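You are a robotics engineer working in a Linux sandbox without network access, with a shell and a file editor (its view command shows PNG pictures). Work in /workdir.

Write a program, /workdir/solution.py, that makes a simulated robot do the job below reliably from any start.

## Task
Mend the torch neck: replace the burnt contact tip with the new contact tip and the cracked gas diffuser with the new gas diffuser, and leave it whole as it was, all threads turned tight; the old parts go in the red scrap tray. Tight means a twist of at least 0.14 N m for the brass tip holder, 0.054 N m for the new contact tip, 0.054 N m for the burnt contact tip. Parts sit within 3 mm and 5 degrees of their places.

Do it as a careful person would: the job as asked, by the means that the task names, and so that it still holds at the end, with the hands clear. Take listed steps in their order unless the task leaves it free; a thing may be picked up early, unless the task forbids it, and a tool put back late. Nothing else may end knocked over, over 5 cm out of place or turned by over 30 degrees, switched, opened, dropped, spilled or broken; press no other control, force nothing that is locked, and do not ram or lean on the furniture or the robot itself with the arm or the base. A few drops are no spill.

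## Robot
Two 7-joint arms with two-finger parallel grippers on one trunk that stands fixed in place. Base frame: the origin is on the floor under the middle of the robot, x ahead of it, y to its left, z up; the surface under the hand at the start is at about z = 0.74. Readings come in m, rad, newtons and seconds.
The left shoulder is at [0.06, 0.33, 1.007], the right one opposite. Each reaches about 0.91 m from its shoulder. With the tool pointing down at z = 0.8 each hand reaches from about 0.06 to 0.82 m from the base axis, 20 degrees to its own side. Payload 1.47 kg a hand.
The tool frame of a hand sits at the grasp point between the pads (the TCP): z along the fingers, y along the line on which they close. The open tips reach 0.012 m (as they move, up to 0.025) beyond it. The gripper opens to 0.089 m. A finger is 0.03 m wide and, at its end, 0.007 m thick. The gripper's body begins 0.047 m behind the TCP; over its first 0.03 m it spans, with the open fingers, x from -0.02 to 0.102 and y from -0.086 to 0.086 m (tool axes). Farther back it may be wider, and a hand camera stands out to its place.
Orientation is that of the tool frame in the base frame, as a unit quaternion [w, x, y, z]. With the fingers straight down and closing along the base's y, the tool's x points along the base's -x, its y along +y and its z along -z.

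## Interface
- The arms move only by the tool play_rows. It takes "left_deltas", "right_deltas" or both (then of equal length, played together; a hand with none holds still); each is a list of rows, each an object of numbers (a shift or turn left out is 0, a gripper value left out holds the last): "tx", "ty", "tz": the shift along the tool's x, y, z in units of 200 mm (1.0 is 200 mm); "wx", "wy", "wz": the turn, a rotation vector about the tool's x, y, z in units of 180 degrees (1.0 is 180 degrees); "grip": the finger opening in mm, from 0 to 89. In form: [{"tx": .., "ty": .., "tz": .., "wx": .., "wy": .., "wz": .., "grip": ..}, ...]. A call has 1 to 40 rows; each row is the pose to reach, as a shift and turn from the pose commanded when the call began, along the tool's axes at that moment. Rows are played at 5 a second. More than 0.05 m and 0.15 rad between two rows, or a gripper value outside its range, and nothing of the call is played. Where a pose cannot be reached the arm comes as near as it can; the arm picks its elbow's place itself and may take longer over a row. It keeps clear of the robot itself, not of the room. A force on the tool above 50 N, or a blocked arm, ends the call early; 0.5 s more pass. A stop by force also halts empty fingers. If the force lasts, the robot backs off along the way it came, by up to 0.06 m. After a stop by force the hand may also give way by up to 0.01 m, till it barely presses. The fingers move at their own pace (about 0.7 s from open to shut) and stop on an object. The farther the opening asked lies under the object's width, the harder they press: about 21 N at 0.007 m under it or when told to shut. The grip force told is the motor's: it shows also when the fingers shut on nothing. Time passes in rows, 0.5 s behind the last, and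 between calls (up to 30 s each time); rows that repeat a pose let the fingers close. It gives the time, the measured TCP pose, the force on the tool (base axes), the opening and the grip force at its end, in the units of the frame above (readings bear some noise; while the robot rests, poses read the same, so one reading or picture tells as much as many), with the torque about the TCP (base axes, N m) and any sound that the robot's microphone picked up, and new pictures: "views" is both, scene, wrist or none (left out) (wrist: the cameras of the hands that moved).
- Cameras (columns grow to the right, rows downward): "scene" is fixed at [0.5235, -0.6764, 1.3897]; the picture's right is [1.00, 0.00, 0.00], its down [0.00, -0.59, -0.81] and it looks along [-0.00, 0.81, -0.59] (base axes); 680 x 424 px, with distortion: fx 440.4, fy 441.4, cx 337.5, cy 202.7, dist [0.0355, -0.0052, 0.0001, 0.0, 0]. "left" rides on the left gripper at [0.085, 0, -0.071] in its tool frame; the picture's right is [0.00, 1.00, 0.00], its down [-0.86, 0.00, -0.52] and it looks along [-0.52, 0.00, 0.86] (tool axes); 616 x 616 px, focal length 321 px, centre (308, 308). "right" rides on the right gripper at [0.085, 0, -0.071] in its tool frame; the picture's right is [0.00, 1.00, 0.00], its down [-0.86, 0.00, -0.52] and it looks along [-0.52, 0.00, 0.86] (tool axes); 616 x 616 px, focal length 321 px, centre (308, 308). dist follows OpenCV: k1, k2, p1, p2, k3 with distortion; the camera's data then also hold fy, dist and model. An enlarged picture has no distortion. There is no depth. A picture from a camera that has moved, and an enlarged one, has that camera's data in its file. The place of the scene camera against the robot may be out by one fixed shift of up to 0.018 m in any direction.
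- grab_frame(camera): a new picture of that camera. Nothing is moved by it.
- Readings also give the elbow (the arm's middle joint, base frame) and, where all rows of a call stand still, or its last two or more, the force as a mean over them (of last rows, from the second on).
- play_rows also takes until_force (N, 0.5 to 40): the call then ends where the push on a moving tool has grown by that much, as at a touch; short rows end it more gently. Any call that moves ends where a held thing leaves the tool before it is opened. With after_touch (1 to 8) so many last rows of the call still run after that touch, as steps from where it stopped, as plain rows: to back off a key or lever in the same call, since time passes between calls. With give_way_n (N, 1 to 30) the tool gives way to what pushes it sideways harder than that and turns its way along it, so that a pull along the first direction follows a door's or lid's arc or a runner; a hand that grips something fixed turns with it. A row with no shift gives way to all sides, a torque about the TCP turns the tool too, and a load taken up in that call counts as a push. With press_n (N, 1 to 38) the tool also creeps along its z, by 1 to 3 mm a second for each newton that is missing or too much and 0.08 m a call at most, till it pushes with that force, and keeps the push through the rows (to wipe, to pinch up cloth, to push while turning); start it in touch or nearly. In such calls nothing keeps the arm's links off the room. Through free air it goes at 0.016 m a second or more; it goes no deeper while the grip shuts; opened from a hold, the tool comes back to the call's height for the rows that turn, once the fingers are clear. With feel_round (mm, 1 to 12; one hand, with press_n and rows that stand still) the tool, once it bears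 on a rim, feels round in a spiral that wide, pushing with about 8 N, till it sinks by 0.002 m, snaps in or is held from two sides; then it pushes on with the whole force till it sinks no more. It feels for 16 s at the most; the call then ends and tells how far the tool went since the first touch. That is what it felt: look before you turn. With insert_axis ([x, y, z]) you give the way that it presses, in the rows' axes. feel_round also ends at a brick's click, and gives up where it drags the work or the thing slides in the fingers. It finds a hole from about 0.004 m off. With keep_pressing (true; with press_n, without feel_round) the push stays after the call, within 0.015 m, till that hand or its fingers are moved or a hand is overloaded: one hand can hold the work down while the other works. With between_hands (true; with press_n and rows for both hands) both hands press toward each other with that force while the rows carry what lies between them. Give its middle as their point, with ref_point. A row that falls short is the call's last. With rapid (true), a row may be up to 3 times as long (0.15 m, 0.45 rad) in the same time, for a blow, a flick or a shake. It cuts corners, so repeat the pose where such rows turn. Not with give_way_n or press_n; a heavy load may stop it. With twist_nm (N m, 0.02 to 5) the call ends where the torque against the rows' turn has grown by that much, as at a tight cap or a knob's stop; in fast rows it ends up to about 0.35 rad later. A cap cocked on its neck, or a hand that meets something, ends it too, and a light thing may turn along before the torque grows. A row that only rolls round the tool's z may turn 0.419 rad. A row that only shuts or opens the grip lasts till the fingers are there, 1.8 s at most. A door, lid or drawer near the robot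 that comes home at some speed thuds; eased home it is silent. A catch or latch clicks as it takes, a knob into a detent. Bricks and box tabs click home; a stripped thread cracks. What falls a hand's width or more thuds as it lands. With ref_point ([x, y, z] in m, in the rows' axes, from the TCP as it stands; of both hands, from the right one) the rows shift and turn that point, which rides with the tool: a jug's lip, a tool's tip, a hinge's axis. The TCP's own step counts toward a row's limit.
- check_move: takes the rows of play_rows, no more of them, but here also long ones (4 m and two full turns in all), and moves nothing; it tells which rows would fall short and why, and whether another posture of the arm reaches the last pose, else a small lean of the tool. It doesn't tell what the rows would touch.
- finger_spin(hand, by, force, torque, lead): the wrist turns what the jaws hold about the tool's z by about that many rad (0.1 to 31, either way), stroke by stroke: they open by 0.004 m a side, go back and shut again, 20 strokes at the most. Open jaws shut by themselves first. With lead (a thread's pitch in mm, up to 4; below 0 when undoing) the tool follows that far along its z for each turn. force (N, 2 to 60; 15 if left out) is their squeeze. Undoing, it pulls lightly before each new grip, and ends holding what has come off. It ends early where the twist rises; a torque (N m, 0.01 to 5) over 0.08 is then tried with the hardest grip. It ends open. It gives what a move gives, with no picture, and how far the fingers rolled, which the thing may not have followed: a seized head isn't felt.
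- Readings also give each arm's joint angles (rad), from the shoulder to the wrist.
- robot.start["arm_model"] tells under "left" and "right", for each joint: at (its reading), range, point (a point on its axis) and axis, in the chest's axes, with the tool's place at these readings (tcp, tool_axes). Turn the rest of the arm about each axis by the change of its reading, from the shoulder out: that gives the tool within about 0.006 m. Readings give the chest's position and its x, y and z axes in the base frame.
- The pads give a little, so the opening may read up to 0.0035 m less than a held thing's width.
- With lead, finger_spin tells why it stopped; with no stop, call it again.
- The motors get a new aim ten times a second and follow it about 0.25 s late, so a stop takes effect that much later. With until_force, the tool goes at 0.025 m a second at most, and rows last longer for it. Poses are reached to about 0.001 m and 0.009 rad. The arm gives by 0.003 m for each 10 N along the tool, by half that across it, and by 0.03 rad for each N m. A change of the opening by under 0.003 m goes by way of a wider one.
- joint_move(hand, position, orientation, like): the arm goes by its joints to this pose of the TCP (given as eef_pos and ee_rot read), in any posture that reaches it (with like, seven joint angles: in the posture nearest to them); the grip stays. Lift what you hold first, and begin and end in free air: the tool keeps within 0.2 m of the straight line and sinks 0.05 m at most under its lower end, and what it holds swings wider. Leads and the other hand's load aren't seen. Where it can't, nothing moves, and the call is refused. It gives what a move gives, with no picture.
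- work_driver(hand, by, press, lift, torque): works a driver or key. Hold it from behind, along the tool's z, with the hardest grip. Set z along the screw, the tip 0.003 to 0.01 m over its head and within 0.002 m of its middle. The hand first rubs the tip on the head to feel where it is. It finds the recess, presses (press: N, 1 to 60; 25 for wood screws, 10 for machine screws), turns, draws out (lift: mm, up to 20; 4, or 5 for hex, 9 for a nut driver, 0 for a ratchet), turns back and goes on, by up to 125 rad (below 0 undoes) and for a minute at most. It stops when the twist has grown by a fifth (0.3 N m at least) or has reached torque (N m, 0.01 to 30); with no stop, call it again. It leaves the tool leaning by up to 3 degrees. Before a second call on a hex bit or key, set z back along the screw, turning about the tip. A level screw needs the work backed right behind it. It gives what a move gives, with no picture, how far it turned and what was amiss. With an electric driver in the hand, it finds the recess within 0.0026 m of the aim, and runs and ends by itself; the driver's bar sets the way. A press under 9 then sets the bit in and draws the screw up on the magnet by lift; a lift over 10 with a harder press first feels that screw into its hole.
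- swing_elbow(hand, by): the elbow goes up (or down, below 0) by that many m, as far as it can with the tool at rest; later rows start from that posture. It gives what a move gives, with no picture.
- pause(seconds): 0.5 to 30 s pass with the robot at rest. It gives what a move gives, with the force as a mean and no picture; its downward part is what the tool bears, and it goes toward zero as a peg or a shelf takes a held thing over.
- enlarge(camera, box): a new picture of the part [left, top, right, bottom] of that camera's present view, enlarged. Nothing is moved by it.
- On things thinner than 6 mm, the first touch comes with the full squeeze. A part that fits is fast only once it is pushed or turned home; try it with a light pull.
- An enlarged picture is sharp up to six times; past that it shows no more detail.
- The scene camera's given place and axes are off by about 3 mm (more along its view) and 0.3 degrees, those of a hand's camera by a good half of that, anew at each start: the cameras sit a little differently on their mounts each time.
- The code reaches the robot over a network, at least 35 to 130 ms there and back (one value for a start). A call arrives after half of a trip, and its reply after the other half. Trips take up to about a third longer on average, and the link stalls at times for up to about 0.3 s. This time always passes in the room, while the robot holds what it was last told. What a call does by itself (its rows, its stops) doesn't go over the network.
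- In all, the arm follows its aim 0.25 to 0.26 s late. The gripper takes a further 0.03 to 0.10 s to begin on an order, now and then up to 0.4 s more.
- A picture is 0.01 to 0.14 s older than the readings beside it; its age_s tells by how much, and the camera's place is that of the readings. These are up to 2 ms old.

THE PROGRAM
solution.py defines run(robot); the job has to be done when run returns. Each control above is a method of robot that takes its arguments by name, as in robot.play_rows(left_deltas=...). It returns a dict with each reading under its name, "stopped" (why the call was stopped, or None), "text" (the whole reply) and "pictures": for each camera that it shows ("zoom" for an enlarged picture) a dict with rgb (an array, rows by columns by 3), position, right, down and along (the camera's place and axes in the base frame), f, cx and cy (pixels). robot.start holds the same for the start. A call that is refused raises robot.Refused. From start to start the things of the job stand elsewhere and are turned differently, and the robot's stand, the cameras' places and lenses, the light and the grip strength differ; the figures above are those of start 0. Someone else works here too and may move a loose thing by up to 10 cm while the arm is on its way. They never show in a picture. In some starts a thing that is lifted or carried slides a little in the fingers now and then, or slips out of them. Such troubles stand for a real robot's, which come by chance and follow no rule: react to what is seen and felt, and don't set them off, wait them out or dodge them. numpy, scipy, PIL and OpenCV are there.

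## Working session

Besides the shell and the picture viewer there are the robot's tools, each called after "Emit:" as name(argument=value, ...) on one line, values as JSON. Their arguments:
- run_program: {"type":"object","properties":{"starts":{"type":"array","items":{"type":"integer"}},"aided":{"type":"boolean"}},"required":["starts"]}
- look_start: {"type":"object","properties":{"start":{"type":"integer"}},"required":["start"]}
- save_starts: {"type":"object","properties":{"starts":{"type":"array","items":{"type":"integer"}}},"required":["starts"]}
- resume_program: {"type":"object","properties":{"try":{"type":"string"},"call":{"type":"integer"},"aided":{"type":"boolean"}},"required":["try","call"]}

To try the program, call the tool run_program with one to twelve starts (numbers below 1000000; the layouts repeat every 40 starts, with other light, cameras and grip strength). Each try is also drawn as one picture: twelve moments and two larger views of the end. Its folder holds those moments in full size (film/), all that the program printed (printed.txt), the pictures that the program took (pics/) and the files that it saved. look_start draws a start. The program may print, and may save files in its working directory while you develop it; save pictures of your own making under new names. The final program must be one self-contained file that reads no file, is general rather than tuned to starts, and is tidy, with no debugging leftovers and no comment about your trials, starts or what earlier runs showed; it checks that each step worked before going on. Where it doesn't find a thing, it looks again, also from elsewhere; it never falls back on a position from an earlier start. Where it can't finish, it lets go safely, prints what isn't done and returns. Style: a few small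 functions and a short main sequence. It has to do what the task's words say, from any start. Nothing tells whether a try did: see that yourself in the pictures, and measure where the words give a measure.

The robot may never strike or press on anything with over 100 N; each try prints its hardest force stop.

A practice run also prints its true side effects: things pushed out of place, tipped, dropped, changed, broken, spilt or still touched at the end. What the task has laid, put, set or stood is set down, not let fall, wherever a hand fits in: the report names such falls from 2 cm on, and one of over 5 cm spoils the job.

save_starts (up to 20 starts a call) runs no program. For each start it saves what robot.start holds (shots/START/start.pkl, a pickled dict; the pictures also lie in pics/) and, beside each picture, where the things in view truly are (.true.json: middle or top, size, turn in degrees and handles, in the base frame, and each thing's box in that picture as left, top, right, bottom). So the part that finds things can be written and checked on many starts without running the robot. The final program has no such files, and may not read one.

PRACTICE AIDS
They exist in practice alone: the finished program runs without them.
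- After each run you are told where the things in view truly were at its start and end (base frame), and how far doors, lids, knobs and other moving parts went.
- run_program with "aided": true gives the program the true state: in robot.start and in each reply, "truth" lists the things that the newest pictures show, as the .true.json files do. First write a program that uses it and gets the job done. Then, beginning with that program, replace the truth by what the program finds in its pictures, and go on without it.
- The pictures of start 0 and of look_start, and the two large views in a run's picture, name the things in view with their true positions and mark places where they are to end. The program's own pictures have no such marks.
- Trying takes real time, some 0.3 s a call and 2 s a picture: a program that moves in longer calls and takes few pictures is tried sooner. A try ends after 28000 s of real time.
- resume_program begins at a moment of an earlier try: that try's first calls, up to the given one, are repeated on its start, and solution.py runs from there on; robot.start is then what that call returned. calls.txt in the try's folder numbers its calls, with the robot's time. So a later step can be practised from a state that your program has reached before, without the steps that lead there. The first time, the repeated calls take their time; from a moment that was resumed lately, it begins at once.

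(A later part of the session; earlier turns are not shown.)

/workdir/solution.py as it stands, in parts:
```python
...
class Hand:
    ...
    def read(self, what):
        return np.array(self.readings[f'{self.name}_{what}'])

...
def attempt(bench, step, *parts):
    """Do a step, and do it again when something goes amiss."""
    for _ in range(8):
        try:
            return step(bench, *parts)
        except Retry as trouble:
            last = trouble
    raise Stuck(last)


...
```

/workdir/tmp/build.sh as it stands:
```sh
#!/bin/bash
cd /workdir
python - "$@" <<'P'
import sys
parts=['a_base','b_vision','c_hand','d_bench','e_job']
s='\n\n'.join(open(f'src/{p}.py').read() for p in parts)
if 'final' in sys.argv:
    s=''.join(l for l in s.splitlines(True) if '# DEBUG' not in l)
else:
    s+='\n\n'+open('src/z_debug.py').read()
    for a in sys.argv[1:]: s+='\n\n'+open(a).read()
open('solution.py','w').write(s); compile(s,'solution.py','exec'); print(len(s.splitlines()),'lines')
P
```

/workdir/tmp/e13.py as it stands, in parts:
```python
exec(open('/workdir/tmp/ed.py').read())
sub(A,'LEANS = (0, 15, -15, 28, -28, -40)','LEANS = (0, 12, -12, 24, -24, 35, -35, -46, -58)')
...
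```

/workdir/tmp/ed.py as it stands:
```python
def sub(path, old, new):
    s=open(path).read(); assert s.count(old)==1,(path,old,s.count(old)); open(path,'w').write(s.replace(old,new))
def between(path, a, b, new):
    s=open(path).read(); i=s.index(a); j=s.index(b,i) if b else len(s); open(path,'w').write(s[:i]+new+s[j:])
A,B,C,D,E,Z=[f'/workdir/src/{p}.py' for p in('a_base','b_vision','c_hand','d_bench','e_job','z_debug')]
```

Emit:
run_program(starts=[155,156,157,158,159,160,161,162,163,164,165,166])

```text
start 155: the program ran to its end; ended at 603 s after 278 calls; force stops 0; side effects: none; picture: runs/039_start155/film.png
truly, at the start (base frame, m): new gas diffuser middle [0.665, 0.118, 0.749], turned -170.0 degrees; new contact tip middle [0.454, -0.011, 0.756], turned -174.0 degrees; copper nozzle middle [0.595, 0.0, 0.879], turned -90.0 degrees; burnt contact tip middle [0.595, 0.0, 0.904], turned -90.0 degrees; neck scrap tray top [0.585, -0.133, 0.744], turned -115.0 degrees; red scrap tray middle [0.585, -0.133, 0.752], turned -115.0 degrees
truly, at the end (base frame, m): brown insulator middle [0.595, 0.0, 0.86], turned -90.0 degrees; new gas diffuser middle [0.595, 0.001, 0.883], turned 143.0 degrees; brass tip holder middle [0.595, 0.0, 0.879], turned -104.0 degrees; new contact tip middle [0.595, 0.0, 0.904], turned -173.0 degrees; copper nozzle middle [0.595, 0.0, 0.879], turned -99.0 degrees; burnt contact tip middle [0.595, -0.112, 0.76], turned 139.0 degrees; cracked gas diffuser middle [0.575, -0.152, 0.753], turned 147.0 degrees; neck scrap tray top [0.585, -0.133, 0.744], turned -115.0 degrees

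start 156: the program ran to its end; ended at 575 s after 259 calls; force stops 0; side effects: none; picture: runs/039_start156/film.png
truly, at the start (base frame, m): new gas diffuser middle [0.405, 0.063, 0.749], turned 13.0 degrees; new contact tip middle [0.581, 0.085, 0.756], turned 8.0 degrees; copper nozzle middle [0.545, 0.0, 0.879], turned -90.0 degrees; burnt contact tip middle [0.545, 0.0, 0.904], turned -90.0 degrees; neck scrap tray top [0.541, -0.115, 0.744], turned 152.0 degrees; red scrap tray middle [0.541, -0.115, 0.752], turned 152.0 degrees
truly, at the end (base frame, m): brown insulator middle [0.545, 0.0, 0.86], turned -90.0 degrees; new gas diffuser middle [0.545, 0.0, 0.883], turned 18.0 degrees; brass tip holder middle [0.545, 0.0, 0.879], turned -106.0 degrees; new contact tip middle [0.545, 0.0, 0.904], turned -11.0 degrees; copper nozzle middle [0.545, 0.0, 0.879], turned -90.0 degrees; burnt contact tip middle [0.521, -0.103, 0.76], turned -117.0 degrees; cracked gas diffuser middle [0.563, -0.126, 0.753], turned -121.0 degrees; neck scrap tray top [0.541, -0.115, 0.744], turned 152.0 degrees

start 157: the program ran to its end; ended at 599 s after 259 calls; force stops 0; side effects: none; picture: runs/039_start157/film.png
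truly, at the start (base frame, m): new gas diffuser middle [0.367, 0.187, 0.749], turned 173.0 degrees; new contact tip middle [0.496, 0.336, 0.756], turned 32.0 degrees; copper nozzle middle [0.545, 0.05, 0.879], turned -90.0 degrees; burnt contact tip middle [0.545, 0.05, 0.904], turned -90.0 degrees; neck scrap tray top [0.516, -0.171, 0.744], turned -102.0 degrees; red scrap tray middle [0.516, -0.171, 0.752], turned -102.0 degrees
truly, at the end (base frame, m): brown insulator middle [0.545, 0.05, 0.86], turned -90.0 degrees; new gas diffuser middle [0.545, 0.05, 0.883], turned -104.0 degrees; brass tip holder middle [0.545, 0.05, 0.879], turned -104.0 degrees; new contact tip middle [0.545, 0.05, 0.904], turned -16.0 degrees; copper nozzle middle [0.545, 0.05, 0.879], turned -91.0 degrees; burnt contact tip middle [0.523, -0.147, 0.76], turned 168.0 degrees; cracked gas diffuser middle [0.513, -0.191, 0.753], turned 168.0 degrees; neck scrap tray top [0.517, -0.171, 0.744], turned -102.0 degrees

start 158: the program ran to its end; ended at 636 s after 312 calls; force stops 0; side effects: none; picture: runs/039_start158/film.png
truly, at the start (base frame, m): new gas diffuser middle [0.544, 0.393, 0.749], turned -66.0 degrees; new contact tip middle [0.634, 0.217, 0.756], turned 64.0 degrees; copper nozzle middle [0.545, 0.1, 0.879], turned -90.0 degrees; burnt contact tip middle [0.545, 0.1, 0.904], turned -90.0 degrees; neck scrap tray top [0.397, 0.043, 0.744], turned -74.0 degrees; red scrap tray middle [0.397, 0.043, 0.752], turned -74.0 degrees
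truly, at the end (base frame, m): brown insulator middle [0.545, 0.1, 0.86], turned -90.0 degrees; new gas diffuser middle [0.545, 0.1, 0.883], turned 28.0 degrees; brass tip holder middle [0.545, 0.1, 0.879], turned -106.0 degrees; new contact tip middle [0.545, 0.1, 0.904], turned 71.0 degrees; copper nozzle middle [0.546, 0.099, 0.879], turned -93.0 degrees; burnt contact tip middle [0.387, 0.063, 0.76], turned -22.0 degrees; cracked gas diffuser middle [0.405, 0.017, 0.753], turned -6.0 degrees; neck scrap tray top [0.397, 0.043, 0.744], turned -74.0 degrees

start 159: the program ran to its end; ended at 576 s after 260 calls; force stops 0; side effects: none; picture: runs/039_start159/film.png
truly, at the start (base frame, m): new gas diffuser middle [0.434, 0.117, 0.749], turned 176.0 degrees; new contact tip middle [0.615, 0.083, 0.756], turned 28.0 degrees; copper nozzle middle [0.545, -0.05, 0.879], turned -90.0 degrees; burnt contact tip middle [0.545, -0.05, 0.904], turned -90.0 degrees; neck scrap tray top [0.504, -0.235, 0.744], turned 159.0 degrees
truly, at the end (base frame, m): brown insulator middle [0.545, -0.05, 0.86], turned -90.0 degrees; new gas diffuser middle [0.545, -0.05, 0.883], turned 174.0 degrees; brass tip holder middle [0.545, -0.05, 0.879], turned -104.0 degrees; new contact tip middle [0.545, -0.05, 0.904], turned -25.0 degrees; copper nozzle middle [0.545, -0.05, 0.879], turned -89.0 degrees; burnt contact tip middle [0.483, -0.228, 0.76], turned -119.0 degrees; cracked gas diffuser middle [0.526, -0.246, 0.753], turned -106.0 degrees; neck scrap tray top [0.504, -0.235, 0.744], turned 159.0 degrees; red scrap tray middle [0.504, -0.235, 0.752], turned 159.0 degrees

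start 160: the program ran to its end; ended at 579 s after 250 calls; force stops 0; side effects: none; picture: runs/039_start160/film.png
truly, at the start (base frame, m): new gas diffuser middle [0.503, 0.086, 0.749], turned 62.0 degrees; new contact tip middle [0.532, 0.311, 0.756], turned -14.0 degrees; copper nozzle middle [0.595, 0.0, 0.879], turned -90.0 degrees; burnt contact tip middle [0.595, 0.0, 0.904], turned -90.0 degrees; neck scrap tray top [0.532, -0.197, 0.744], turned -63.0 degrees; red scrap tray middle [0.532, -0.197, 0.752], turned -63.0 degrees
truly, at the end (base frame, m): brown insulator middle [0.595, 0.0, 0.86], turned -90.0 degrees; new gas diffuser middle [0.595, 0.0, 0.883], turned 108.0 degrees; brass tip holder middle [0.595, 0.0, 0.879], turned -103.0 degrees; new contact tip middle [0.595, 0.0, 0.904], turned -61.0 degrees; copper nozzle middle [0.595, 0.0, 0.879], turned -90.0 degrees; burnt contact tip middle [0.522, -0.176, 0.76], turned -152.0 degrees; cracked gas diffuser middle [0.543, -0.216, 0.753], turned -138.0 degrees; neck scrap tray top [0.532, -0.197, 0.744], turned -63.0 degrees; red scrap tray middle [0.532, -0.197, 0.752], turned -63.0 degrees

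start 161: the program ran to its end; ended at 610 s after 288 calls; force stops 0; side effects: none; picture: runs/039_start161/film.png
truly, at the start (base frame, m): new gas diffuser middle [0.478, 0.24, 0.749], turned 164.0 degrees; new contact tip middle [0.464, 0.095, 0.756], turned 133.0 degrees; copper nozzle middle [0.545, 0.05, 0.879], turned -90.0 degrees; burnt contact tip middle [0.545, 0.05, 0.904], turned -90.0 degrees; neck scrap tray top [0.564, -0.133, 0.744], turned -121.0 degrees
truly, at the end (base frame, m): brown insulator middle [0.545, 0.05, 0.86], turned -90.0 degrees; new gas diffuser middle [0.545, 0.05, 0.883], turned 104.0 degrees; brass tip holder middle [0.545, 0.05, 0.879], turned -105.0 degrees; new contact tip middle [0.545, 0.05, 0.904], turned 135.0 degrees; copper nozzle middle [0.545, 0.05, 0.879], turned -96.0 degrees; burnt contact tip middle [0.578, -0.113, 0.75], turned 150.0 degrees; cracked gas diffuser middle [0.551, -0.151, 0.753], turned 157.0 degrees; neck scrap tray top [0.564, -0.133, 0.744], turned -121.0 degrees

start 162: the program ran to its end; ended at 618 s after 274 calls; force stops 0; side effects: none; picture: runs/039_start162/film.png
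truly, at the start (base frame, m): new gas diffuser middle [0.587, 0.014, 0.749], turned 79.0 degrees; new contact tip middle [0.554, -0.024, 0.756], turned -84.0 degrees; copper nozzle middle [0.545, -0.1, 0.879], turned -90.0 degrees; burnt contact tip middle [0.545, -0.1, 0.904], turned -90.0 degrees; neck scrap tray top [0.511, -0.304, 0.744], turned -55.0 degrees; red scrap tray middle [0.511, -0.304, 0.752], turned -55.0 degrees
truly, at the end (base frame, m): new gas diffuser middle [0.545, -0.1, 0.883], turned 152.0 degrees; new contact tip middle [0.545, -0.1, 0.904], turned 178.0 degrees; copper nozzle middle [0.546, -0.1, 0.879], turned -94.0 degrees; burnt contact tip middle [0.499, -0.285, 0.76], turned -125.0 degrees; cracked gas diffuser middle [0.525, -0.323, 0.753], turned -131.0 degrees; neck scrap tray top [0.511, -0.304, 0.744], turned -55.0 degrees; red scrap tray middle [0.511, -0.304, 0.752], turned -55.0 degrees

start 163: the program ran to its end; ended at 639 s after 288 calls; force stops 0; side effects: none; picture: runs/039_start163/film.png
truly, at the start (base frame, m): new gas diffuser middle [0.426, 0.224, 0.749], turned -69.0 degrees; new contact tip middle [0.471, -0.247, 0.756], turned 130.0 degrees; copper nozzle middle [0.545, -0.05, 0.879], turned -90.0 degrees; burnt contact tip middle [0.545, -0.05, 0.904], turned -90.0 degrees; neck scrap tray top [0.551, -0.256, 0.744], turned -86.0 degrees; red scrap tray middle [0.551, -0.256, 0.752], turned -86.0 degrees
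truly, at the end (base frame, m): new gas diffuser middle [0.545, -0.05, 0.883], turned -110.0 degrees; new contact tip middle [0.545, -0.05, 0.904], turned -69.0 degrees; copper nozzle middle [0.545, -0.05, 0.879], turned -97.0 degrees; burnt contact tip middle [0.551, -0.236, 0.76], turned -176.0 degrees; cracked gas diffuser middle [0.554, -0.279, 0.753], turned -166.0 degrees; neck scrap tray top [0.551, -0.256, 0.744], turned -86.0 degrees; red scrap tray middle [0.551, -0.256, 0.752], turned -86.0 degrees

start 164: the program ran to its end; ended at 560 s after 259 calls; force stops 0; side effects: none; picture: runs/039_start164/film.png
truly, at the start (base frame, m): new gas diffuser middle [0.496, 0.042, 0.749], turned 128.0 degrees; new contact tip middle [0.512, -0.158, 0.756], turned 90.0 degrees; copper nozzle middle [0.595, -0.1, 0.879], turned -90.0 degrees; burnt contact tip middle [0.595, -0.1, 0.904], turned -90.0 degrees; neck scrap tray top [0.595, -0.306, 0.744], turned -88.0 degrees
truly, at the end (base frame, m): new gas diffuser middle [0.595, -0.1, 0.883], turned -170.0 degrees; new contact tip middle [0.595, -0.1, 0.904], turned 83.0 degrees; copper nozzle middle [0.595, -0.1, 0.879], turned -90.0 degrees; burnt contact tip middle [0.593, -0.285, 0.76], turned -157.0 degrees; cracked gas diffuser middle [0.597, -0.328, 0.753], turned -148.0 degrees; neck scrap tray top [0.595, -0.306, 0.744], turned -88.0 degrees; red scrap tray middle [0.595, -0.306, 0.752], turned -88.0 degrees

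start 165: the program ran to its end; ended at 589 s after 257 calls; force stops 0; side effects: none; picture: runs/039_start165/film.png
truly, at the start (base frame, m): new gas diffuser middle [0.454, -0.087, 0.749], turned 94.0 degrees; new contact tip middle [0.603, 0.241, 0.756], turned 54.0 degrees; copper nozzle middle [0.595, 0.0, 0.879], turned -90.0 degrees; burnt contact tip middle [0.595, 0.0, 0.904], turned -90.0 degrees; neck scrap tray top [0.617, -0.186, 0.744], turned -95.0 degrees; red scrap tray middle [0.617, -0.186, 0.752], turned -95.0 degrees
truly, at the end (base frame, m): new contact tip middle [0.595, 0.0, 0.904], turned 4.0 degrees; copper nozzle middle [0.595, -0.001, 0.879], turned -97.0 degrees; burnt contact tip middle [0.621, -0.16, 0.76], turned -172.0 degrees; cracked gas diffuser middle [0.616, -0.207, 0.753], turned -166.0 degrees; neck scrap tray top [0.617, -0.186, 0.744], turned -95.0 degrees

start 166: the program ran to its end; ended at 583 s after 260 calls; force stops 0; side effects: none; picture: runs/039_start166/film.png
truly, at the start (base frame, m): new gas diffuser middle [0.63, 0.051, 0.749], turned 58.0 degrees; new contact tip middle [0.637, -0.161, 0.756], turned -51.0 degrees; copper nozzle middle [0.545, -0.05, 0.879], turned -90.0 degrees; burnt contact tip middle [0.545, -0.05, 0.904], turned -90.0 degrees; neck scrap tray top [0.449, -0.23, 0.744], turned -125.0 degrees; red scrap tray middle [0.449, -0.23, 0.752], turned -125.0 degrees
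truly, at the end (base frame, m): brown insulator middle [0.545, -0.05, 0.86], turned -90.0 degrees; new gas diffuser middle [0.545, -0.05, 0.883], turned -12.0 degrees; brass tip holder middle [0.545, -0.05, 0.879], turned -104.0 degrees; new contact tip middle [0.545, -0.05, 0.904], turned -7.0 degrees; copper nozzle middle [0.545, -0.05, 0.879], turned -96.0 degrees; burnt contact tip middle [0.465, -0.21, 0.76], turned 137.0 degrees; cracked gas diffuser middle [0.438, -0.247, 0.753], turned 165.0 degrees; neck scrap tray top [0.449, -0.23, 0.744], turned -125.0 degrees; red scrap tray middle [0.449, -0.23, 0.752], turned -125.0 degrees
```

```bash
cd /workdir; wc -c runs/039_*/printed.txt; cmp solution.py runs/039_start161/solution.py && cp solution.py bak/v5/final_solution.py; ls runs/039_start161/film
```

```text
0 runs/039_start155/printed.txt
0 runs/039_start156/printed.txt
0 runs/039_start157/printed.txt
0 runs/039_start158/printed.txt
0 runs/039_start159/printed.txt
0 runs/039_start160/printed.txt
0 runs/039_start161/printed.txt
0 runs/039_start162/printed.txt
0 runs/039_start163/printed.txt
0 runs/039_start164/printed.txt
0 runs/039_start165/printed.txt
0 runs/039_start166/printed.txt
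0 total
00_0s.png
01_22s.png
02_43s.png
03_60s.png
04_85s.png
05_102s.png
06_133s.png
07_172s.png
08_317s.png
09_374s.png
10_528s.png
11_610s.png
```

View /workdir/runs/039_start161/film.png

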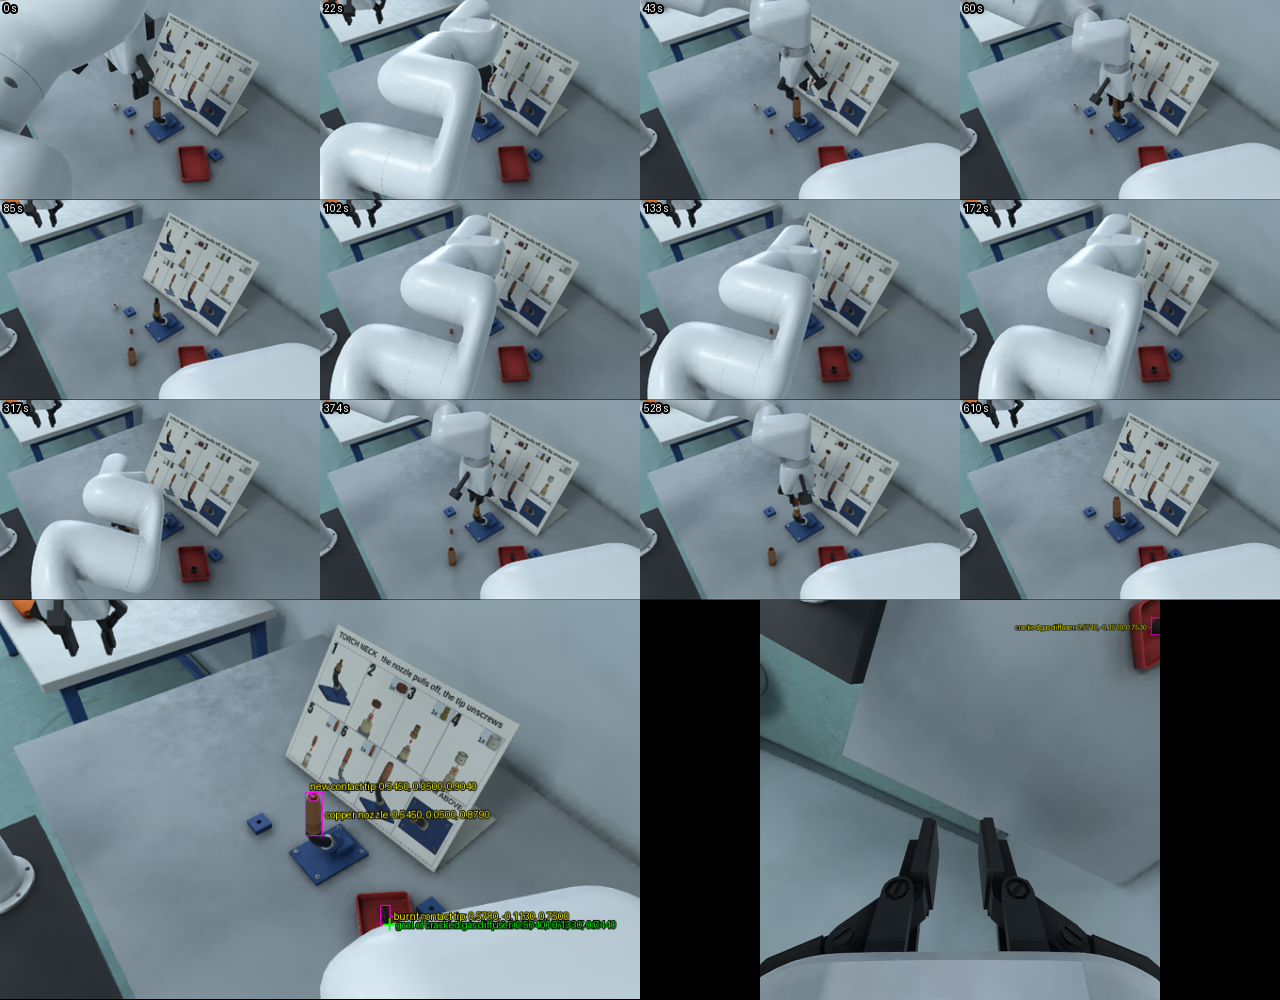

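```bash
cd /workdir; python - <<'P'
exec(open('/workdir/tmp/ed.py').read())
sub(E, '''            last = trouble
''', '''            last = trouble
            print(f'Trouble: {trouble}.')
''')
P
tmp/build.sh final; tail -42 solution.py
```

```text
1255 lines
        hand.lower(TORCH_TOP + FINGERTIP - depth, force=30, step=0.002)
        if is_home(bench, part):
            return
    raise Retry(f'the {part.name} is not home')


def attempt(bench, step, *parts):
    """Do a step, and do it again when something goes amiss."""
    for _ in range(8):
        try:
            return step(bench, *parts)
        except Retry as trouble:
            last = trouble
            print(f'Trouble: {trouble}.')
    raise Stuck(last)


def withdraw(bench):
    """Set down what is held, and take both hands clear."""
    if bench.hand.load:
        set_aside(bench, bench.hands)
    for hand in bench.by_turn(bench.hands):
        bench.park(hand)


def run(robot):
    bench = Bench(robot)
    steps = [('finding the things', survey), ('taking the nozzle off', remove_nozzle),
             ('scrapping the cracked diffuser', scrap, bench.old_diffuser), ('tightening the holder', tighten_holder),
             ('scrapping the burnt tip', scrap, bench.old_tip), ('checking the tray', scrap, bench.old_diffuser),
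             ('fitting the new diffuser', fit_diffuser),
             ('fitting the new tip', fit_tip), ('putting the nozzle back', fit_nozzle)]
    try:
        while steps:
            attempt(bench, *steps[0][1:])
            steps.pop(0)
    except Stuck as trouble:
        print(f'Stopped, as {trouble}. Not done: {", ".join(step[0] for step in steps)}.')
    try:
        attempt(bench, withdraw)
    except Stuck as trouble:
        print(f'The hands are not clear, as {trouble}.')
```

Emit:
run_program(starts=[167,168,169,170,171,172,173,174,175,176,177,178])

```text
start 167: the program ran to its end; ended at 581 s after 269 calls; force stops 0; side effects: none; picture: runs/040_start167/film.png
truly, at the start (base frame, m): new gas diffuser middle [0.61, 0.248, 0.749], turned -107.0 degrees; new contact tip middle [0.68, 0.283, 0.756], turned -168.0 degrees; copper nozzle middle [0.595, 0.1, 0.879], turned -90.0 degrees; burnt contact tip middle [0.595, 0.1, 0.904], turned -90.0 degrees; neck scrap tray top [0.516, -0.033, 0.744], turned -88.0 degrees
truly, at the end (base frame, m): brown insulator middle [0.595, 0.1, 0.86], turned -90.0 degrees; new gas diffuser middle [0.595, 0.1, 0.883], turned 81.0 degrees; brass tip holder middle [0.595, 0.1, 0.879], turned -105.0 degrees; new contact tip middle [0.595, 0.1, 0.904], turned -175.0 degrees; copper nozzle middle [0.595, 0.1, 0.879], turned -91.0 degrees; burnt contact tip middle [0.517, -0.01, 0.76], turned -23.0 degrees; cracked gas diffuser middle [0.518, -0.059, 0.753], turned -23.0 degrees; neck scrap tray top [0.516, -0.033, 0.744], turned -88.0 degrees

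start 168: the program ran to its end; ended at 576 s after 253 calls; force stops 0; side effects: none; picture: runs/040_start168/film.png
truly, at the start (base frame, m): new gas diffuser middle [0.43, 0.038, 0.749], turned -28.0 degrees; new contact tip middle [0.417, -0.137, 0.756], turned 21.0 degrees; copper nozzle middle [0.545, -0.05, 0.879], turned -90.0 degrees; burnt contact tip middle [0.545, -0.05, 0.904], turned -90.0 degrees; neck scrap tray top [0.53, -0.25, 0.744], turned -85.0 degrees
truly, at the end (base frame, m): brown insulator middle [0.545, -0.05, 0.86], turned -90.0 degrees; new gas diffuser middle [0.545, -0.05, 0.883], turned 32.0 degrees; brass tip holder middle [0.545, -0.05, 0.879], turned -102.0 degrees; new contact tip middle [0.545, -0.05, 0.904], turned 21.0 degrees; copper nozzle middle [0.545, -0.05, 0.879], turned -97.0 degrees; burnt contact tip middle [0.528, -0.227, 0.76], turned -159.0 degrees; cracked gas diffuser middle [0.532, -0.271, 0.753], turned -165.0 degrees; neck scrap tray top [0.53, -0.25, 0.744], turned -85.0 degrees; red scrap tray middle [0.53, -0.25, 0.752], turned -85.0 degrees

start 169: the program ran to its end; ended at 686 s after 343 calls; force stops 0; side effects: none; picture: runs/040_start169/film.png
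truly, at the start (base frame, m): new gas diffuser middle [0.552, 0.084, 0.749], turned -128.0 degrees; new contact tip middle [0.649, -0.074, 0.756], turned -47.0 degrees; copper nozzle middle [0.645, 0.05, 0.879], turned -90.0 degrees; burnt contact tip middle [0.645, 0.05, 0.904], turned -90.0 degrees; neck scrap tray top [0.551, -0.094, 0.744], turned -19.0 degrees
truly, at the end (base frame, m): brown insulator middle [0.645, 0.05, 0.86], turned -90.0 degrees; new gas diffuser middle [0.645, 0.05, 0.883], turned 49.0 degrees; brass tip holder middle [0.645, 0.05, 0.879], turned -104.0 degrees; new contact tip middle [0.645, 0.05, 0.904], turned -84.0 degrees; copper nozzle middle [0.645, 0.05, 0.879], turned -93.0 degrees; burnt contact tip middle [0.531, -0.085, 0.76], turned -139.0 degrees; cracked gas diffuser middle [0.575, -0.1, 0.753], turned -126.0 degrees; neck scrap tray top [0.551, -0.094, 0.744], turned -19.0 degrees

start 170: the program ran to its end; ended at 573 s after 260 calls; force stops 0; side effects: none; picture: runs/040_start170/film.png
truly, at the start (base frame, m): new gas diffuser middle [0.421, 0.26, 0.749], turned -25.0 degrees; new contact tip middle [0.531, -0.088, 0.756], turned 178.0 degrees; copper nozzle middle [0.545, 0.05, 0.879], turned -90.0 degrees; burnt contact tip middle [0.545, 0.05, 0.904], turned -90.0 degrees; neck scrap tray top [0.444, -0.081, 0.744], turned -90.0 degrees; red scrap tray middle [0.444, -0.081, 0.752], turned -90.0 degrees
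truly, at the end (base frame, m): new contact tip middle [0.545, 0.05, 0.904], turned 179.0 degrees; copper nozzle middle [0.545, 0.05, 0.879], turned -91.0 degrees; burnt contact tip middle [0.445, -0.059, 0.76], turned -178.0 degrees; cracked gas diffuser middle [0.445, -0.101, 0.753], turned -174.0 degrees; neck scrap tray top [0.444, -0.081, 0.744], turned -90.0 degrees

start 171: the program ran to its end; ended at 611 s after 273 calls; force stops 0; side effects: none; picture: runs/040_start171/film.png
truly, at the start (base frame, m): new gas diffuser middle [0.56, 0.143, 0.749], turned -101.0 degrees; new contact tip middle [0.461, -0.121, 0.756], turned -143.0 degrees; copper nozzle middle [0.545, -0.1, 0.879], turned -90.0 degrees; burnt contact tip middle [0.545, -0.1, 0.904], turned -90.0 degrees; neck scrap tray top [0.486, -0.286, 0.744], turned -125.0 degrees
truly, at the end (base frame, m): new contact tip middle [0.545, -0.1, 0.904], turned -140.0 degrees; copper nozzle middle [0.545, -0.101, 0.879], turned -86.0 degrees; burnt contact tip middle [0.501, -0.267, 0.76], turned 158.0 degrees; cracked gas diffuser middle [0.475, -0.303, 0.753], turned 170.0 degrees; neck scrap tray top [0.486, -0.286, 0.744], turned -125.0 degrees; red scrap tray middle [0.486, -0.286, 0.752], turned -125.0 degrees

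start 172: the program ran to its end; ended at 594 s after 295 calls; force stops 0; side effects: none; picture: runs/040_start172/film.png
truly, at the start (base frame, m): new gas diffuser middle [0.377, 0.105, 0.749], turned 59.0 degrees; new contact tip middle [0.461, -0.098, 0.756], turned -145.0 degrees; copper nozzle middle [0.545, -0.1, 0.879], turned -90.0 degrees; burnt contact tip middle [0.545, -0.1, 0.904], turned -90.0 degrees; neck scrap tray top [0.464, -0.217, 0.744], turned -58.0 degrees
truly, at the end (base frame, m): new gas diffuser middle [0.545, -0.1, 0.883], turned 84.0 degrees; new contact tip middle [0.545, -0.1, 0.904], turned -147.0 degrees; copper nozzle middle [0.545, -0.1, 0.879], turned -97.0 degrees; burnt contact tip middle [0.452, -0.197, 0.76], turned -127.0 degrees; cracked gas diffuser middle [0.474, -0.235, 0.753], turned -129.0 degrees; neck scrap tray top [0.464, -0.217, 0.744], turned -58.0 degrees; red scrap tray middle [0.464, -0.217, 0.752], turned -58.0 degrees

start 173: the program ran to its end; ended at 657 s after 314 calls; force stops 0; side effects: none; picture: runs/040_start173/film.png
truly, at the start (base frame, m): new gas diffuser middle [0.455, 0.047, 0.749], turned 124.0 degrees; new contact tip middle [0.578, 0.093, 0.756], turned 107.0 degrees; copper nozzle middle [0.545, -0.1, 0.879], turned -90.0 degrees; burnt contact tip middle [0.545, -0.1, 0.904], turned -90.0 degrees; neck scrap tray top [0.549, -0.308, 0.744], turned -98.0 degrees; red scrap tray middle [0.549, -0.308, 0.752], turned -98.0 degrees
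truly, at the end (base frame, m): new contact tip middle [0.545, -0.1, 0.904], turned 55.0 degrees; copper nozzle middle [0.545, -0.1, 0.879], turned -86.0 degrees; burnt contact tip middle [0.551, -0.286, 0.76], turned -82.0 degrees; cracked gas diffuser middle [0.545, -0.33, 0.753], turned -175.0 degrees; neck scrap tray top [0.549, -0.308, 0.744], turned -98.0 degrees; red scrap tray middle [0.549, -0.308, 0.752], turned -98.0 degrees
Trouble: the nozzle slipped out of the fingers.

start 174: the program ran to its end; ended at 641 s after 313 calls; force stops 0; side effects: none; picture: runs/040_start174/film.png
truly, at the start (base frame, m): new gas diffuser middle [0.655, 0.143, 0.749], turned -113.0 degrees; new contact tip middle [0.568, 0.046, 0.756], turned 85.0 degrees; copper nozzle middle [0.645, -0.05, 0.879], turned -90.0 degrees; burnt contact tip middle [0.645, -0.05, 0.904], turned -90.0 degrees; neck scrap tray top [0.564, -0.112, 0.744], turned -77.0 degrees; red scrap tray middle [0.564, -0.112, 0.752], turned -77.0 degrees
truly, at the end (base frame, m): new gas diffuser middle [0.645, -0.05, 0.883], turned -84.0 degrees; new contact tip middle [0.645, -0.05, 0.904], turned 103.0 degrees; copper nozzle middle [0.645, -0.049, 0.879], turned -88.0 degrees; burnt contact tip middle [0.559, -0.091, 0.76], turned -142.0 degrees; cracked gas diffuser middle [0.57, -0.132, 0.753], turned -146.0 degrees; neck scrap tray top [0.564, -0.111, 0.744], turned -77.0 degrees

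start 175: the program ran to its end; ended at 598 s after 272 calls; force stops 0; side effects: none; picture: runs/040_start175/film.png
truly, at the start (base frame, m): new gas diffuser middle [0.461, 0.1, 0.749], turned 14.0 degrees; new contact tip middle [0.578, 0.205, 0.756], turned 102.0 degrees; copper nozzle middle [0.595, 0.0, 0.879], turned -90.0 degrees; burnt contact tip middle [0.595, 0.0, 0.904], turned -90.0 degrees; neck scrap tray top [0.48, -0.009, 0.744], turned -94.0 degrees; red scrap tray middle [0.48, -0.009, 0.752], turned -94.0 degrees
truly, at the end (base frame, m): brown insulator middle [0.595, 0.0, 0.86], turned -90.0 degrees; new gas diffuser middle [0.595, 0.0, 0.883], turned 91.0 degrees; brass tip holder middle [0.595, 0.0, 0.879], turned -105.0 degrees; new contact tip middle [0.595, 0.0, 0.904], turned 45.0 degrees; copper nozzle middle [0.595, 0.0, 0.878], turned -91.0 degrees; burnt contact tip middle [0.483, 0.017, 0.76], turned 167.0 degrees; cracked gas diffuser middle [0.478, -0.031, 0.753], turned -167.0 degrees; neck scrap tray top [0.48, -0.009, 0.744], turned -94.0 degrees

start 176: the program ran to its end; ended at 610 s after 275 calls; force stops 0; side effects: none; picture: runs/040_start176/film.png
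truly, at the start (base frame, m): new gas diffuser middle [0.498, 0.182, 0.749], turned -110.0 degrees; new contact tip middle [0.453, 0.252, 0.756], turned -64.0 degrees; copper nozzle middle [0.545, 0.0, 0.879], turned -90.0 degrees; burnt contact tip middle [0.545, 0.0, 0.904], turned -90.0 degrees; neck scrap tray top [0.474, -0.165, 0.744], turned -86.0 degrees; red scrap tray middle [0.474, -0.165, 0.752], turned -86.0 degrees
truly, at the end (base frame, m): brown insulator middle [0.545, 0.0, 0.86], turned -90.0 degrees; new gas diffuser middle [0.545, 0.0, 0.883], turned 164.0 degrees; brass tip holder middle [0.545, 0.0, 0.879], turned -108.0 degrees; new contact tip middle [0.545, 0.0, 0.904], turned -69.0 degrees; copper nozzle middle [0.545, 0.0, 0.879], turned -89.0 degrees; burnt contact tip middle [0.472, -0.142, 0.76], turned -178.0 degrees; cracked gas diffuser middle [0.475, -0.184, 0.753], turned -169.0 degrees; neck scrap tray top [0.474, -0.165, 0.744], turned -86.0 degrees; red scrap tray middle [0.474, -0.165, 0.752], turned -86.0 degrees

start 177: the program ran to its end; ended at 655 s after 319 calls; force stops 0; side effects: none; picture: runs/040_start177/film.png
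truly, at the start (base frame, m): new gas diffuser middle [0.61, 0.112, 0.749], turned -110.0 degrees; new contact tip middle [0.593, -0.119, 0.746], turned 1.0 degrees; copper nozzle middle [0.545, -0.05, 0.879], turned -90.0 degrees; burnt contact tip middle [0.545, -0.05, 0.904], turned -90.0 degrees; neck scrap tray top [0.551, -0.246, 0.744], turned -106.0 degrees; red scrap tray middle [0.551, -0.246, 0.752], turned -106.0 degrees
truly, at the end (base frame, m): new gas diffuser middle [0.545, -0.05, 0.883], turned -163.0 degrees; new contact tip middle [0.545, -0.05, 0.904], turned 131.0 degrees; copper nozzle middle [0.545, -0.05, 0.879], turned -96.0 degrees; burnt contact tip middle [0.557, -0.225, 0.76], turned 167.0 degrees; cracked gas diffuser middle [0.545, -0.268, 0.753], turned 179.0 degrees; neck scrap tray top [0.551, -0.246, 0.744], turned -106.0 degrees; red scrap tray middle [0.551, -0.246, 0.752], turned -106.0 degrees

start 178: the program ran to its end; ended at 634 s after 283 calls; force stops 0; side effects: none; picture: runs/040_start178/film.png
truly, at the start (base frame, m): new gas diffuser middle [0.592, -0.015, 0.749], turned -110.0 degrees; new contact tip middle [0.451, 0.219, 0.756], turned 113.0 degrees; copper nozzle middle [0.545, 0.1, 0.879], turned -90.0 degrees; burnt contact tip middle [0.545, 0.1, 0.904], turned -90.0 degrees; neck scrap tray top [0.497, -0.026, 0.744], turned -113.0 degrees; red scrap tray middle [0.497, -0.026, 0.752], turned -113.0 degrees
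truly, at the end (base frame, m): brown insulator middle [0.545, 0.1, 0.86], turned -90.0 degrees; new gas diffuser middle [0.545, 0.1, 0.883], turned 71.0 degrees; brass tip holder middle [0.545, 0.1, 0.879], turned -104.0 degrees; new contact tip middle [0.545, 0.1, 0.904], turned 21.0 degrees; copper nozzle middle [0.545, 0.1, 0.879], turned -91.0 degrees; burnt contact tip middle [0.507, -0.008, 0.76], turned 123.0 degrees; cracked gas diffuser middle [0.49, -0.047, 0.753], turned 167.0 degrees; neck scrap tray top [0.497, -0.026, 0.744], turned -113.0 degrees
```

```bash
cd /workdir; cp solution.py bak/v5/final_solution.py; cp src/* bak/v5/; cat > tmp/endpics.py <<'P'
import sys, glob, re, cv2, numpy as np
ims = []
for d in sys.argv[1:]:
    calls = [l.split() for l in open(d + '/calls.txt') if l[0].isdigit()]
    last = max(int(c[0]) for c in calls if c[-1] == 'finger_spin')
    order = [int(c[0]) for c in calls if c[-1] in ('enlarge', 'grab_frame')]
    pics = sorted(p for p in glob.glob(d + '/pics/*') if not p.endswith('.json') and not p.split('/')[-1].startswith('000'))
    k = next(i for i, n in enumerate(order) if n > last)
    print(d, len(order), len(pics), pics[k] if k < len(pics) else None)
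    if len(order) == len(pics):
        im = cv2.resize(cv2.convertScaleAbs(cv2.imread(pics[k]), alpha=1.3), (300, 300))
        cv2.putText(im, d.split('_')[-1], (4, 18), 0, 0.6, (0, 255, 255), 2); ims.append(im)
if ims:
    ims += [np.zeros_like(ims[0])] * (-len(ims) % 4)
    cv2.imwrite('tmp/a.png', np.vstack([np.hstack(ims[i:i + 4]) for i in range(0, len(ims), 4)]))
P
python tmp/endpics.py runs/040_start170 runs/040_start171 runs/040_start173 runs/039_start165; ls runs/040_start170/pics | head -8
```

```text
runs/040_start170 54 54 runs/040_start170/pics/251_zoom.png
runs/040_start171 54 54 runs/040_start171/pics/268_zoom.png
runs/040_start173 61 61 runs/040_start173/pics/282_zoom.png
runs/039_start165 54 54 runs/039_start165/pics/255_zoom.png
000_left.json
000_left.png
000_right.json
000_right.png
000_scene.json
000_scene.png
004_right.json
004_right.png
```

Emit:
run_program(starts=[179,180,181,182,183,184,185,186,187,188,189,190])

```text
start 179: the program ran to its end; ended at 652 s after 320 calls; force stops 0; side effects: none; picture: runs/041_start179/film.png
truly, at the start (base frame, m): new gas diffuser middle [0.618, 0.125, 0.749], turned 51.0 degrees; new contact tip middle [0.697, 0.056, 0.756], turned -42.0 degrees; copper nozzle middle [0.595, -0.1, 0.879], turned -90.0 degrees; burnt contact tip middle [0.595, -0.1, 0.904], turned -90.0 degrees; neck scrap tray top [0.496, -0.204, 0.744], turned -109.0 degrees; red scrap tray middle [0.496, -0.204, 0.752], turned -109.0 degrees
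truly, at the end (base frame, m): new contact tip middle [0.595, -0.1, 0.904], turned -15.0 degrees; copper nozzle middle [0.595, -0.1, 0.879], turned -90.0 degrees; burnt contact tip middle [0.504, -0.18, 0.76], turned 172.0 degrees; cracked gas diffuser middle [0.49, -0.225, 0.753], turned -173.0 degrees; neck scrap tray top [0.496, -0.204, 0.744], turned -109.0 degrees; red scrap tray middle [0.496, -0.204, 0.752], turned -109.0 degrees

start 180: the program ran to its end; ended at 631 s after 304 calls; force stops 0; side effects: none; picture: runs/041_start180/film.png
truly, at the start (base frame, m): new gas diffuser middle [0.536, 0.013, 0.749], turned 39.0 degrees; new contact tip middle [0.473, 0.128, 0.756], turned -165.0 degrees; copper nozzle middle [0.595, 0.1, 0.879], turned -90.0 degrees; burnt contact tip middle [0.595, 0.1, 0.904], turned -90.0 degrees; neck scrap tray top [0.518, -0.09, 0.744], turned -111.0 degrees
truly, at the end (base frame, m): brown insulator middle [0.595, 0.1, 0.86], turned -90.0 degrees; new gas diffuser middle [0.595, 0.1, 0.883], turned 140.0 degrees; brass tip holder middle [0.595, 0.1, 0.879], turned -104.0 degrees; new contact tip middle [0.595, 0.1, 0.904], turned -155.0 degrees; copper nozzle middle [0.595, 0.1, 0.879], turned -91.0 degrees; burnt contact tip middle [0.525, -0.067, 0.76], turned -50.0 degrees; cracked gas diffuser middle [0.51, -0.112, 0.753], turned -36.0 degrees; neck scrap tray top [0.518, -0.09, 0.744], turned -111.0 degrees

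start 181: the program ran to its end; ended at 670 s after 358 calls; force stops 0; side effects: none; picture: runs/041_start181/film.png
truly, at the start (base frame, m): new gas diffuser middle [0.606, -0.099, 0.749], turned 1.0 degrees; new contact tip middle [0.574, 0.075, 0.756], turned 165.0 degrees; copper nozzle middle [0.545, 0.0, 0.879], turned -90.0 degrees; burnt contact tip middle [0.545, 0.0, 0.904], turned -90.0 degrees; neck scrap tray top [0.431, -0.096, 0.744], turned -68.0 degrees; red scrap tray middle [0.431, -0.096, 0.752], turned -68.0 degrees
truly, at the end (base frame, m): brown insulator middle [0.545, 0.0, 0.86], turned -90.0 degrees; brass tip holder middle [0.545, 0.0, 0.879], turned -109.0 degrees; new contact tip middle [0.545, 0.0, 0.904], turned -97.0 degrees; copper nozzle middle [0.545, 0.0, 0.879], turned -81.0 degrees; burnt contact tip middle [0.421, -0.076, 0.76], turned -165.0 degrees; cracked gas diffuser middle [0.439, -0.116, 0.753], turned -156.0 degrees
Trouble: the cracked gas diffuser is nowhere to be seen.
Trouble: the fingers missed the new gas diffuser.

start 182: the program ran to its end; ended at 613 s after 266 calls; force stops 0; side effects: none; picture: runs/041_start182/film.png
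truly, at the start (base frame, m): new gas diffuser middle [0.562, 0.266, 0.749], turned -6.0 degrees; new contact tip middle [0.544, 0.019, 0.756], turned 70.0 degrees; copper nozzle middle [0.645, 0.05, 0.879], turned -90.0 degrees; burnt contact tip middle [0.645, 0.05, 0.904], turned -90.0 degrees; neck scrap tray top [0.639, -0.108, 0.744], turned -113.0 degrees
truly, at the end (base frame, m): brown insulator middle [0.645, 0.05, 0.86], turned -90.0 degrees; new gas diffuser middle [0.645, 0.05, 0.883], turned 84.0 degrees; brass tip holder middle [0.645, 0.05, 0.879], turned -105.0 degrees; new contact tip middle [0.645, 0.05, 0.904], turned 74.0 degrees; copper nozzle middle [0.645, 0.049, 0.879], turned -94.0 degrees; burnt contact tip middle [0.643, -0.077, 0.75], turned 20.0 degrees; cracked gas diffuser middle [0.634, -0.127, 0.753], turned -1.0 degrees; neck scrap tray top [0.639, -0.108, 0.744], turned -113.0 degrees

start 183: the program ran to its end; ended at 575 s after 250 calls; force stops 0; side effects: none; picture: runs/041_start183/film.png
truly, at the start (base frame, m): new gas diffuser middle [0.477, 0.036, 0.749], turned 45.0 degrees; new contact tip middle [0.605, -0.019, 0.756], turned -100.0 degrees; copper nozzle middle [0.545, 0.05, 0.879], turned -90.0 degrees; burnt contact tip middle [0.545, 0.05, 0.904], turned -90.0 degrees; neck scrap tray top [0.5, -0.164, 0.744], turned -116.0 degrees; red scrap tray middle [0.5, -0.164, 0.752], turned -116.0 degrees
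truly, at the end (base frame, m): brown insulator middle [0.545, 0.05, 0.86], turned -90.0 degrees; new gas diffuser middle [0.545, 0.05, 0.883], turned -128.0 degrees; brass tip holder middle [0.545, 0.05, 0.879], turned -103.0 degrees; new contact tip middle [0.545, 0.05, 0.904], turned -17.0 degrees; copper nozzle middle [0.545, 0.05, 0.879], turned -98.0 degrees; burnt contact tip middle [0.511, -0.143, 0.76], turned 152.0 degrees; cracked gas diffuser middle [0.492, -0.182, 0.753], turned 155.0 degrees; neck scrap tray top [0.5, -0.164, 0.744], turned -116.0 degrees; red scrap tray middle [0.5, -0.164, 0.752], turned -116.0 degrees

start 184: the program ran to its end; ended at 626 s after 279 calls; force stops 0; side effects: none; picture: runs/041_start184/film.png
truly, at the start (base frame, m): new gas diffuser middle [0.592, -0.006, 0.749], turned 29.0 degrees; new contact tip middle [0.644, 0.225, 0.756], turned 159.0 degrees; copper nozzle middle [0.545, 0.1, 0.879], turned -90.0 degrees; burnt contact tip middle [0.545, 0.1, 0.904], turned -90.0 degrees; neck scrap tray top [0.515, -0.121, 0.744], turned -76.0 degrees; red scrap tray middle [0.515, -0.121, 0.752], turned -76.0 degrees
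truly, at the end (base frame, m): brown insulator middle [0.545, 0.1, 0.86], turned -90.0 degrees; new gas diffuser middle [0.545, 0.1, 0.883], turned 115.0 degrees; brass tip holder middle [0.545, 0.1, 0.879], turned -104.0 degrees; new contact tip middle [0.545, 0.1, 0.904], turned 120.0 degrees; copper nozzle middle [0.545, 0.1, 0.879], turned -92.0 degrees; burnt contact tip middle [0.509, -0.099, 0.76], turned -163.0 degrees; cracked gas diffuser middle [0.522, -0.141, 0.753], turned -164.0 degrees; neck scrap tray top [0.515, -0.121, 0.744], turned -76.0 degrees

start 185: the program ran to its end; ended at 703 s after 344 calls; force stops 0; side effects: none; picture: runs/041_start185/film.png
truly, at the start (base frame, m): new gas diffuser middle [0.489, 0.006, 0.749], turned -101.0 degrees; new contact tip middle [0.624, 0.22, 0.756], turned -153.0 degrees; copper nozzle middle [0.545, 0.0, 0.879], turned -90.0 degrees; burnt contact tip middle [0.545, 0.0, 0.904], turned -90.0 degrees; neck scrap tray top [0.487, -0.17, 0.744], turned -76.0 degrees; red scrap tray middle [0.487, -0.17, 0.752], turned -76.0 degrees
truly, at the end (base frame, m): brown insulator middle [0.545, 0.0, 0.86], turned -90.0 degrees; new gas diffuser middle [0.545, 0.0, 0.883], turned -70.0 degrees; brass tip holder middle [0.545, 0.0, 0.879], turned -105.0 degrees; new contact tip middle [0.545, 0.0, 0.904], turned 44.0 degrees; copper nozzle middle [0.544, 0.0, 0.879], turned -91.0 degrees; burnt contact tip middle [0.483, -0.15, 0.76], turned -162.0 degrees; cracked gas diffuser middle [0.493, -0.191, 0.753], turned -154.0 degrees; neck scrap tray top [0.487, -0.17, 0.744], turned -76.0 degrees; red scrap tray middle [0.487, -0.17, 0.752], turned -76.0 degrees
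Trouble: the new contact tip slipped out of the fingers.

start 186: the program ran to its end; ended at 642 s after 315 calls; force stops 0; side effects: none; picture: runs/041_start186/film.png
truly, at the start (base frame, m): new gas diffuser middle [0.498, 0.314, 0.749], turned 18.0 degrees; new contact tip middle [0.508, 0.25, 0.756], turned 77.0 degrees; copper nozzle middle [0.645, 0.05, 0.879], turned -90.0 degrees; burnt contact tip middle [0.645, 0.05, 0.904], turned -90.0 degrees; neck scrap tray top [0.546, -0.026, 0.744], turned -83.0 degrees
truly, at the end (base frame, m): brown insulator middle [0.645, 0.05, 0.86], turned -90.0 degrees; new gas diffuser middle [0.645, 0.05, 0.883], turned 110.0 degrees; brass tip holder middle [0.645, 0.05, 0.879], turned -104.0 degrees; new contact tip middle [0.645, 0.05, 0.904], turned 81.0 degrees; copper nozzle middle [0.645, 0.049, 0.879], turned -90.0 degrees; burnt contact tip middle [0.545, -0.006, 0.76], turned -20.0 degrees; cracked gas diffuser middle [0.549, -0.05, 0.753], turned -17.0 degrees; neck scrap tray top [0.546, -0.026, 0.744], turned -83.0 degrees

start 187: the program ran to its end; ended at 608 s after 263 calls; force stops 0; side effects: none; picture: runs/041_start187/film.png
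truly, at the start (base frame, m): new gas diffuser middle [0.559, 0.203, 0.749], turned -129.0 degrees; new contact tip middle [0.5, -0.202, 0.756], turned -114.0 degrees; copper nozzle middle [0.545, -0.1, 0.879], turned -90.0 degrees; burnt contact tip middle [0.545, -0.1, 0.904], turned -90.0 degrees; neck scrap tray top [0.531, -0.315, 0.744], turned -118.0 degrees
truly, at the end (base frame, m): new gas diffuser middle [0.545, -0.1, 0.883], turned -179.0 degrees; new contact tip middle [0.545, -0.1, 0.904], turned -71.0 degrees; copper nozzle middle [0.545, -0.1, 0.879], turned -98.0 degrees; burnt contact tip middle [0.543, -0.295, 0.76], turned 172.0 degrees; cracked gas diffuser middle [0.523, -0.333, 0.753], turned 170.0 degrees; neck scrap tray top [0.532, -0.315, 0.744], turned -118.0 degrees; red scrap tray middle [0.532, -0.315, 0.752], turned -118.0 degrees
Trouble: the new gas diffuser is no longer where it was.

start 188: the program ran to its end; ended at 584 s after 251 calls; force stops 0; side effects: none; picture: runs/041_start188/film.png
truly, at the start (base frame, m): new gas diffuser middle [0.544, 0.104, 0.749], turned -94.0 degrees; new contact tip middle [0.547, -0.002, 0.756], turned -6.0 degrees; copper nozzle middle [0.645, 0.1, 0.879], turned -90.0 degrees; burnt contact tip middle [0.645, 0.1, 0.904], turned -90.0 degrees; neck scrap tray top [0.642, -0.044, 0.744], turned -110.0 degrees
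truly, at the end (base frame, m): brown insulator middle [0.645, 0.1, 0.86], turned -90.0 degrees; new gas diffuser middle [0.645, 0.1, 0.883], turned -160.0 degrees; brass tip holder middle [0.645, 0.1, 0.879], turned -103.0 degrees; new contact tip middle [0.645, 0.1, 0.904], turned -11.0 degrees; copper nozzle middle [0.645, 0.1, 0.879], turned -89.0 degrees; burnt contact tip middle [0.648, -0.014, 0.75], turned -172.0 degrees; cracked gas diffuser middle [0.632, -0.064, 0.753], turned -27.0 degrees; neck scrap tray top [0.643, -0.044, 0.744], turned -110.0 degrees

start 189: the program ran to its end; ended at 657 s after 300 calls; force stops 0; side effects: none; picture: runs/041_start189/film.png
truly, at the start (base frame, m): new gas diffuser middle [0.521, 0.268, 0.749], turned -26.0 degrees; new contact tip middle [0.477, 0.025, 0.756], turned -28.0 degrees; copper nozzle middle [0.545, 0.05, 0.879], turned -90.0 degrees; burnt contact tip middle [0.545, 0.05, 0.904], turned -90.0 degrees; neck scrap tray top [0.562, -0.155, 0.744], turned -95.0 degrees
truly, at the end (base frame, m): brown insulator middle [0.545, 0.05, 0.86], turned -90.0 degrees; new gas diffuser middle [0.545, 0.05, 0.883], turned -72.0 degrees; brass tip holder middle [0.545, 0.05, 0.879], turned -102.0 degrees; new contact tip middle [0.545, 0.05, 0.904], turned -179.0 degrees; copper nozzle middle [0.545, 0.049, 0.879], turned -98.0 degrees; burnt contact tip middle [0.566, -0.132, 0.76], turned 166.0 degrees; cracked gas diffuser middle [0.56, -0.176, 0.753], turned -175.0 degrees; neck scrap tray top [0.562, -0.155, 0.744], turned -95.0 degrees
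Trouble: the nozzle slipped out of the fingers.

start 190: the program ran to its end; ended at 632 s after 286 calls; force stops 0; side effects: none; picture: runs/041_start190/film.png
truly, at the start (base frame, m): new gas diffuser middle [0.696, 0.12, 0.749], turned 27.0 degrees; new contact tip middle [0.603, 0.098, 0.756], turned 39.0 degrees; copper nozzle middle [0.595, 0.0, 0.879], turned -90.0 degrees; burnt contact tip middle [0.595, 0.0, 0.904], turned -90.0 degrees; neck scrap tray top [0.498, -0.093, 0.744], turned -82.0 degrees; red scrap tray middle [0.498, -0.093, 0.752], turned -82.0 degrees
truly, at the end (base frame, m): brown insulator middle [0.595, 0.0, 0.86], turned -90.0 degrees; new gas diffuser middle [0.595, 0.001, 0.883], turned -66.0 degrees; brass tip holder middle [0.595, 0.0, 0.879], turned -109.0 degrees; new contact tip middle [0.595, 0.0, 0.904], turned 7.0 degrees; copper nozzle middle [0.595, 0.0, 0.879], turned -91.0 degrees; burnt contact tip middle [0.496, -0.07, 0.76], turned -179.0 degrees; cracked gas diffuser middle [0.501, -0.115, 0.753], turned -152.0 degrees; neck scrap tray top [0.498, -0.093, 0.744], turned -82.0 degrees
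```

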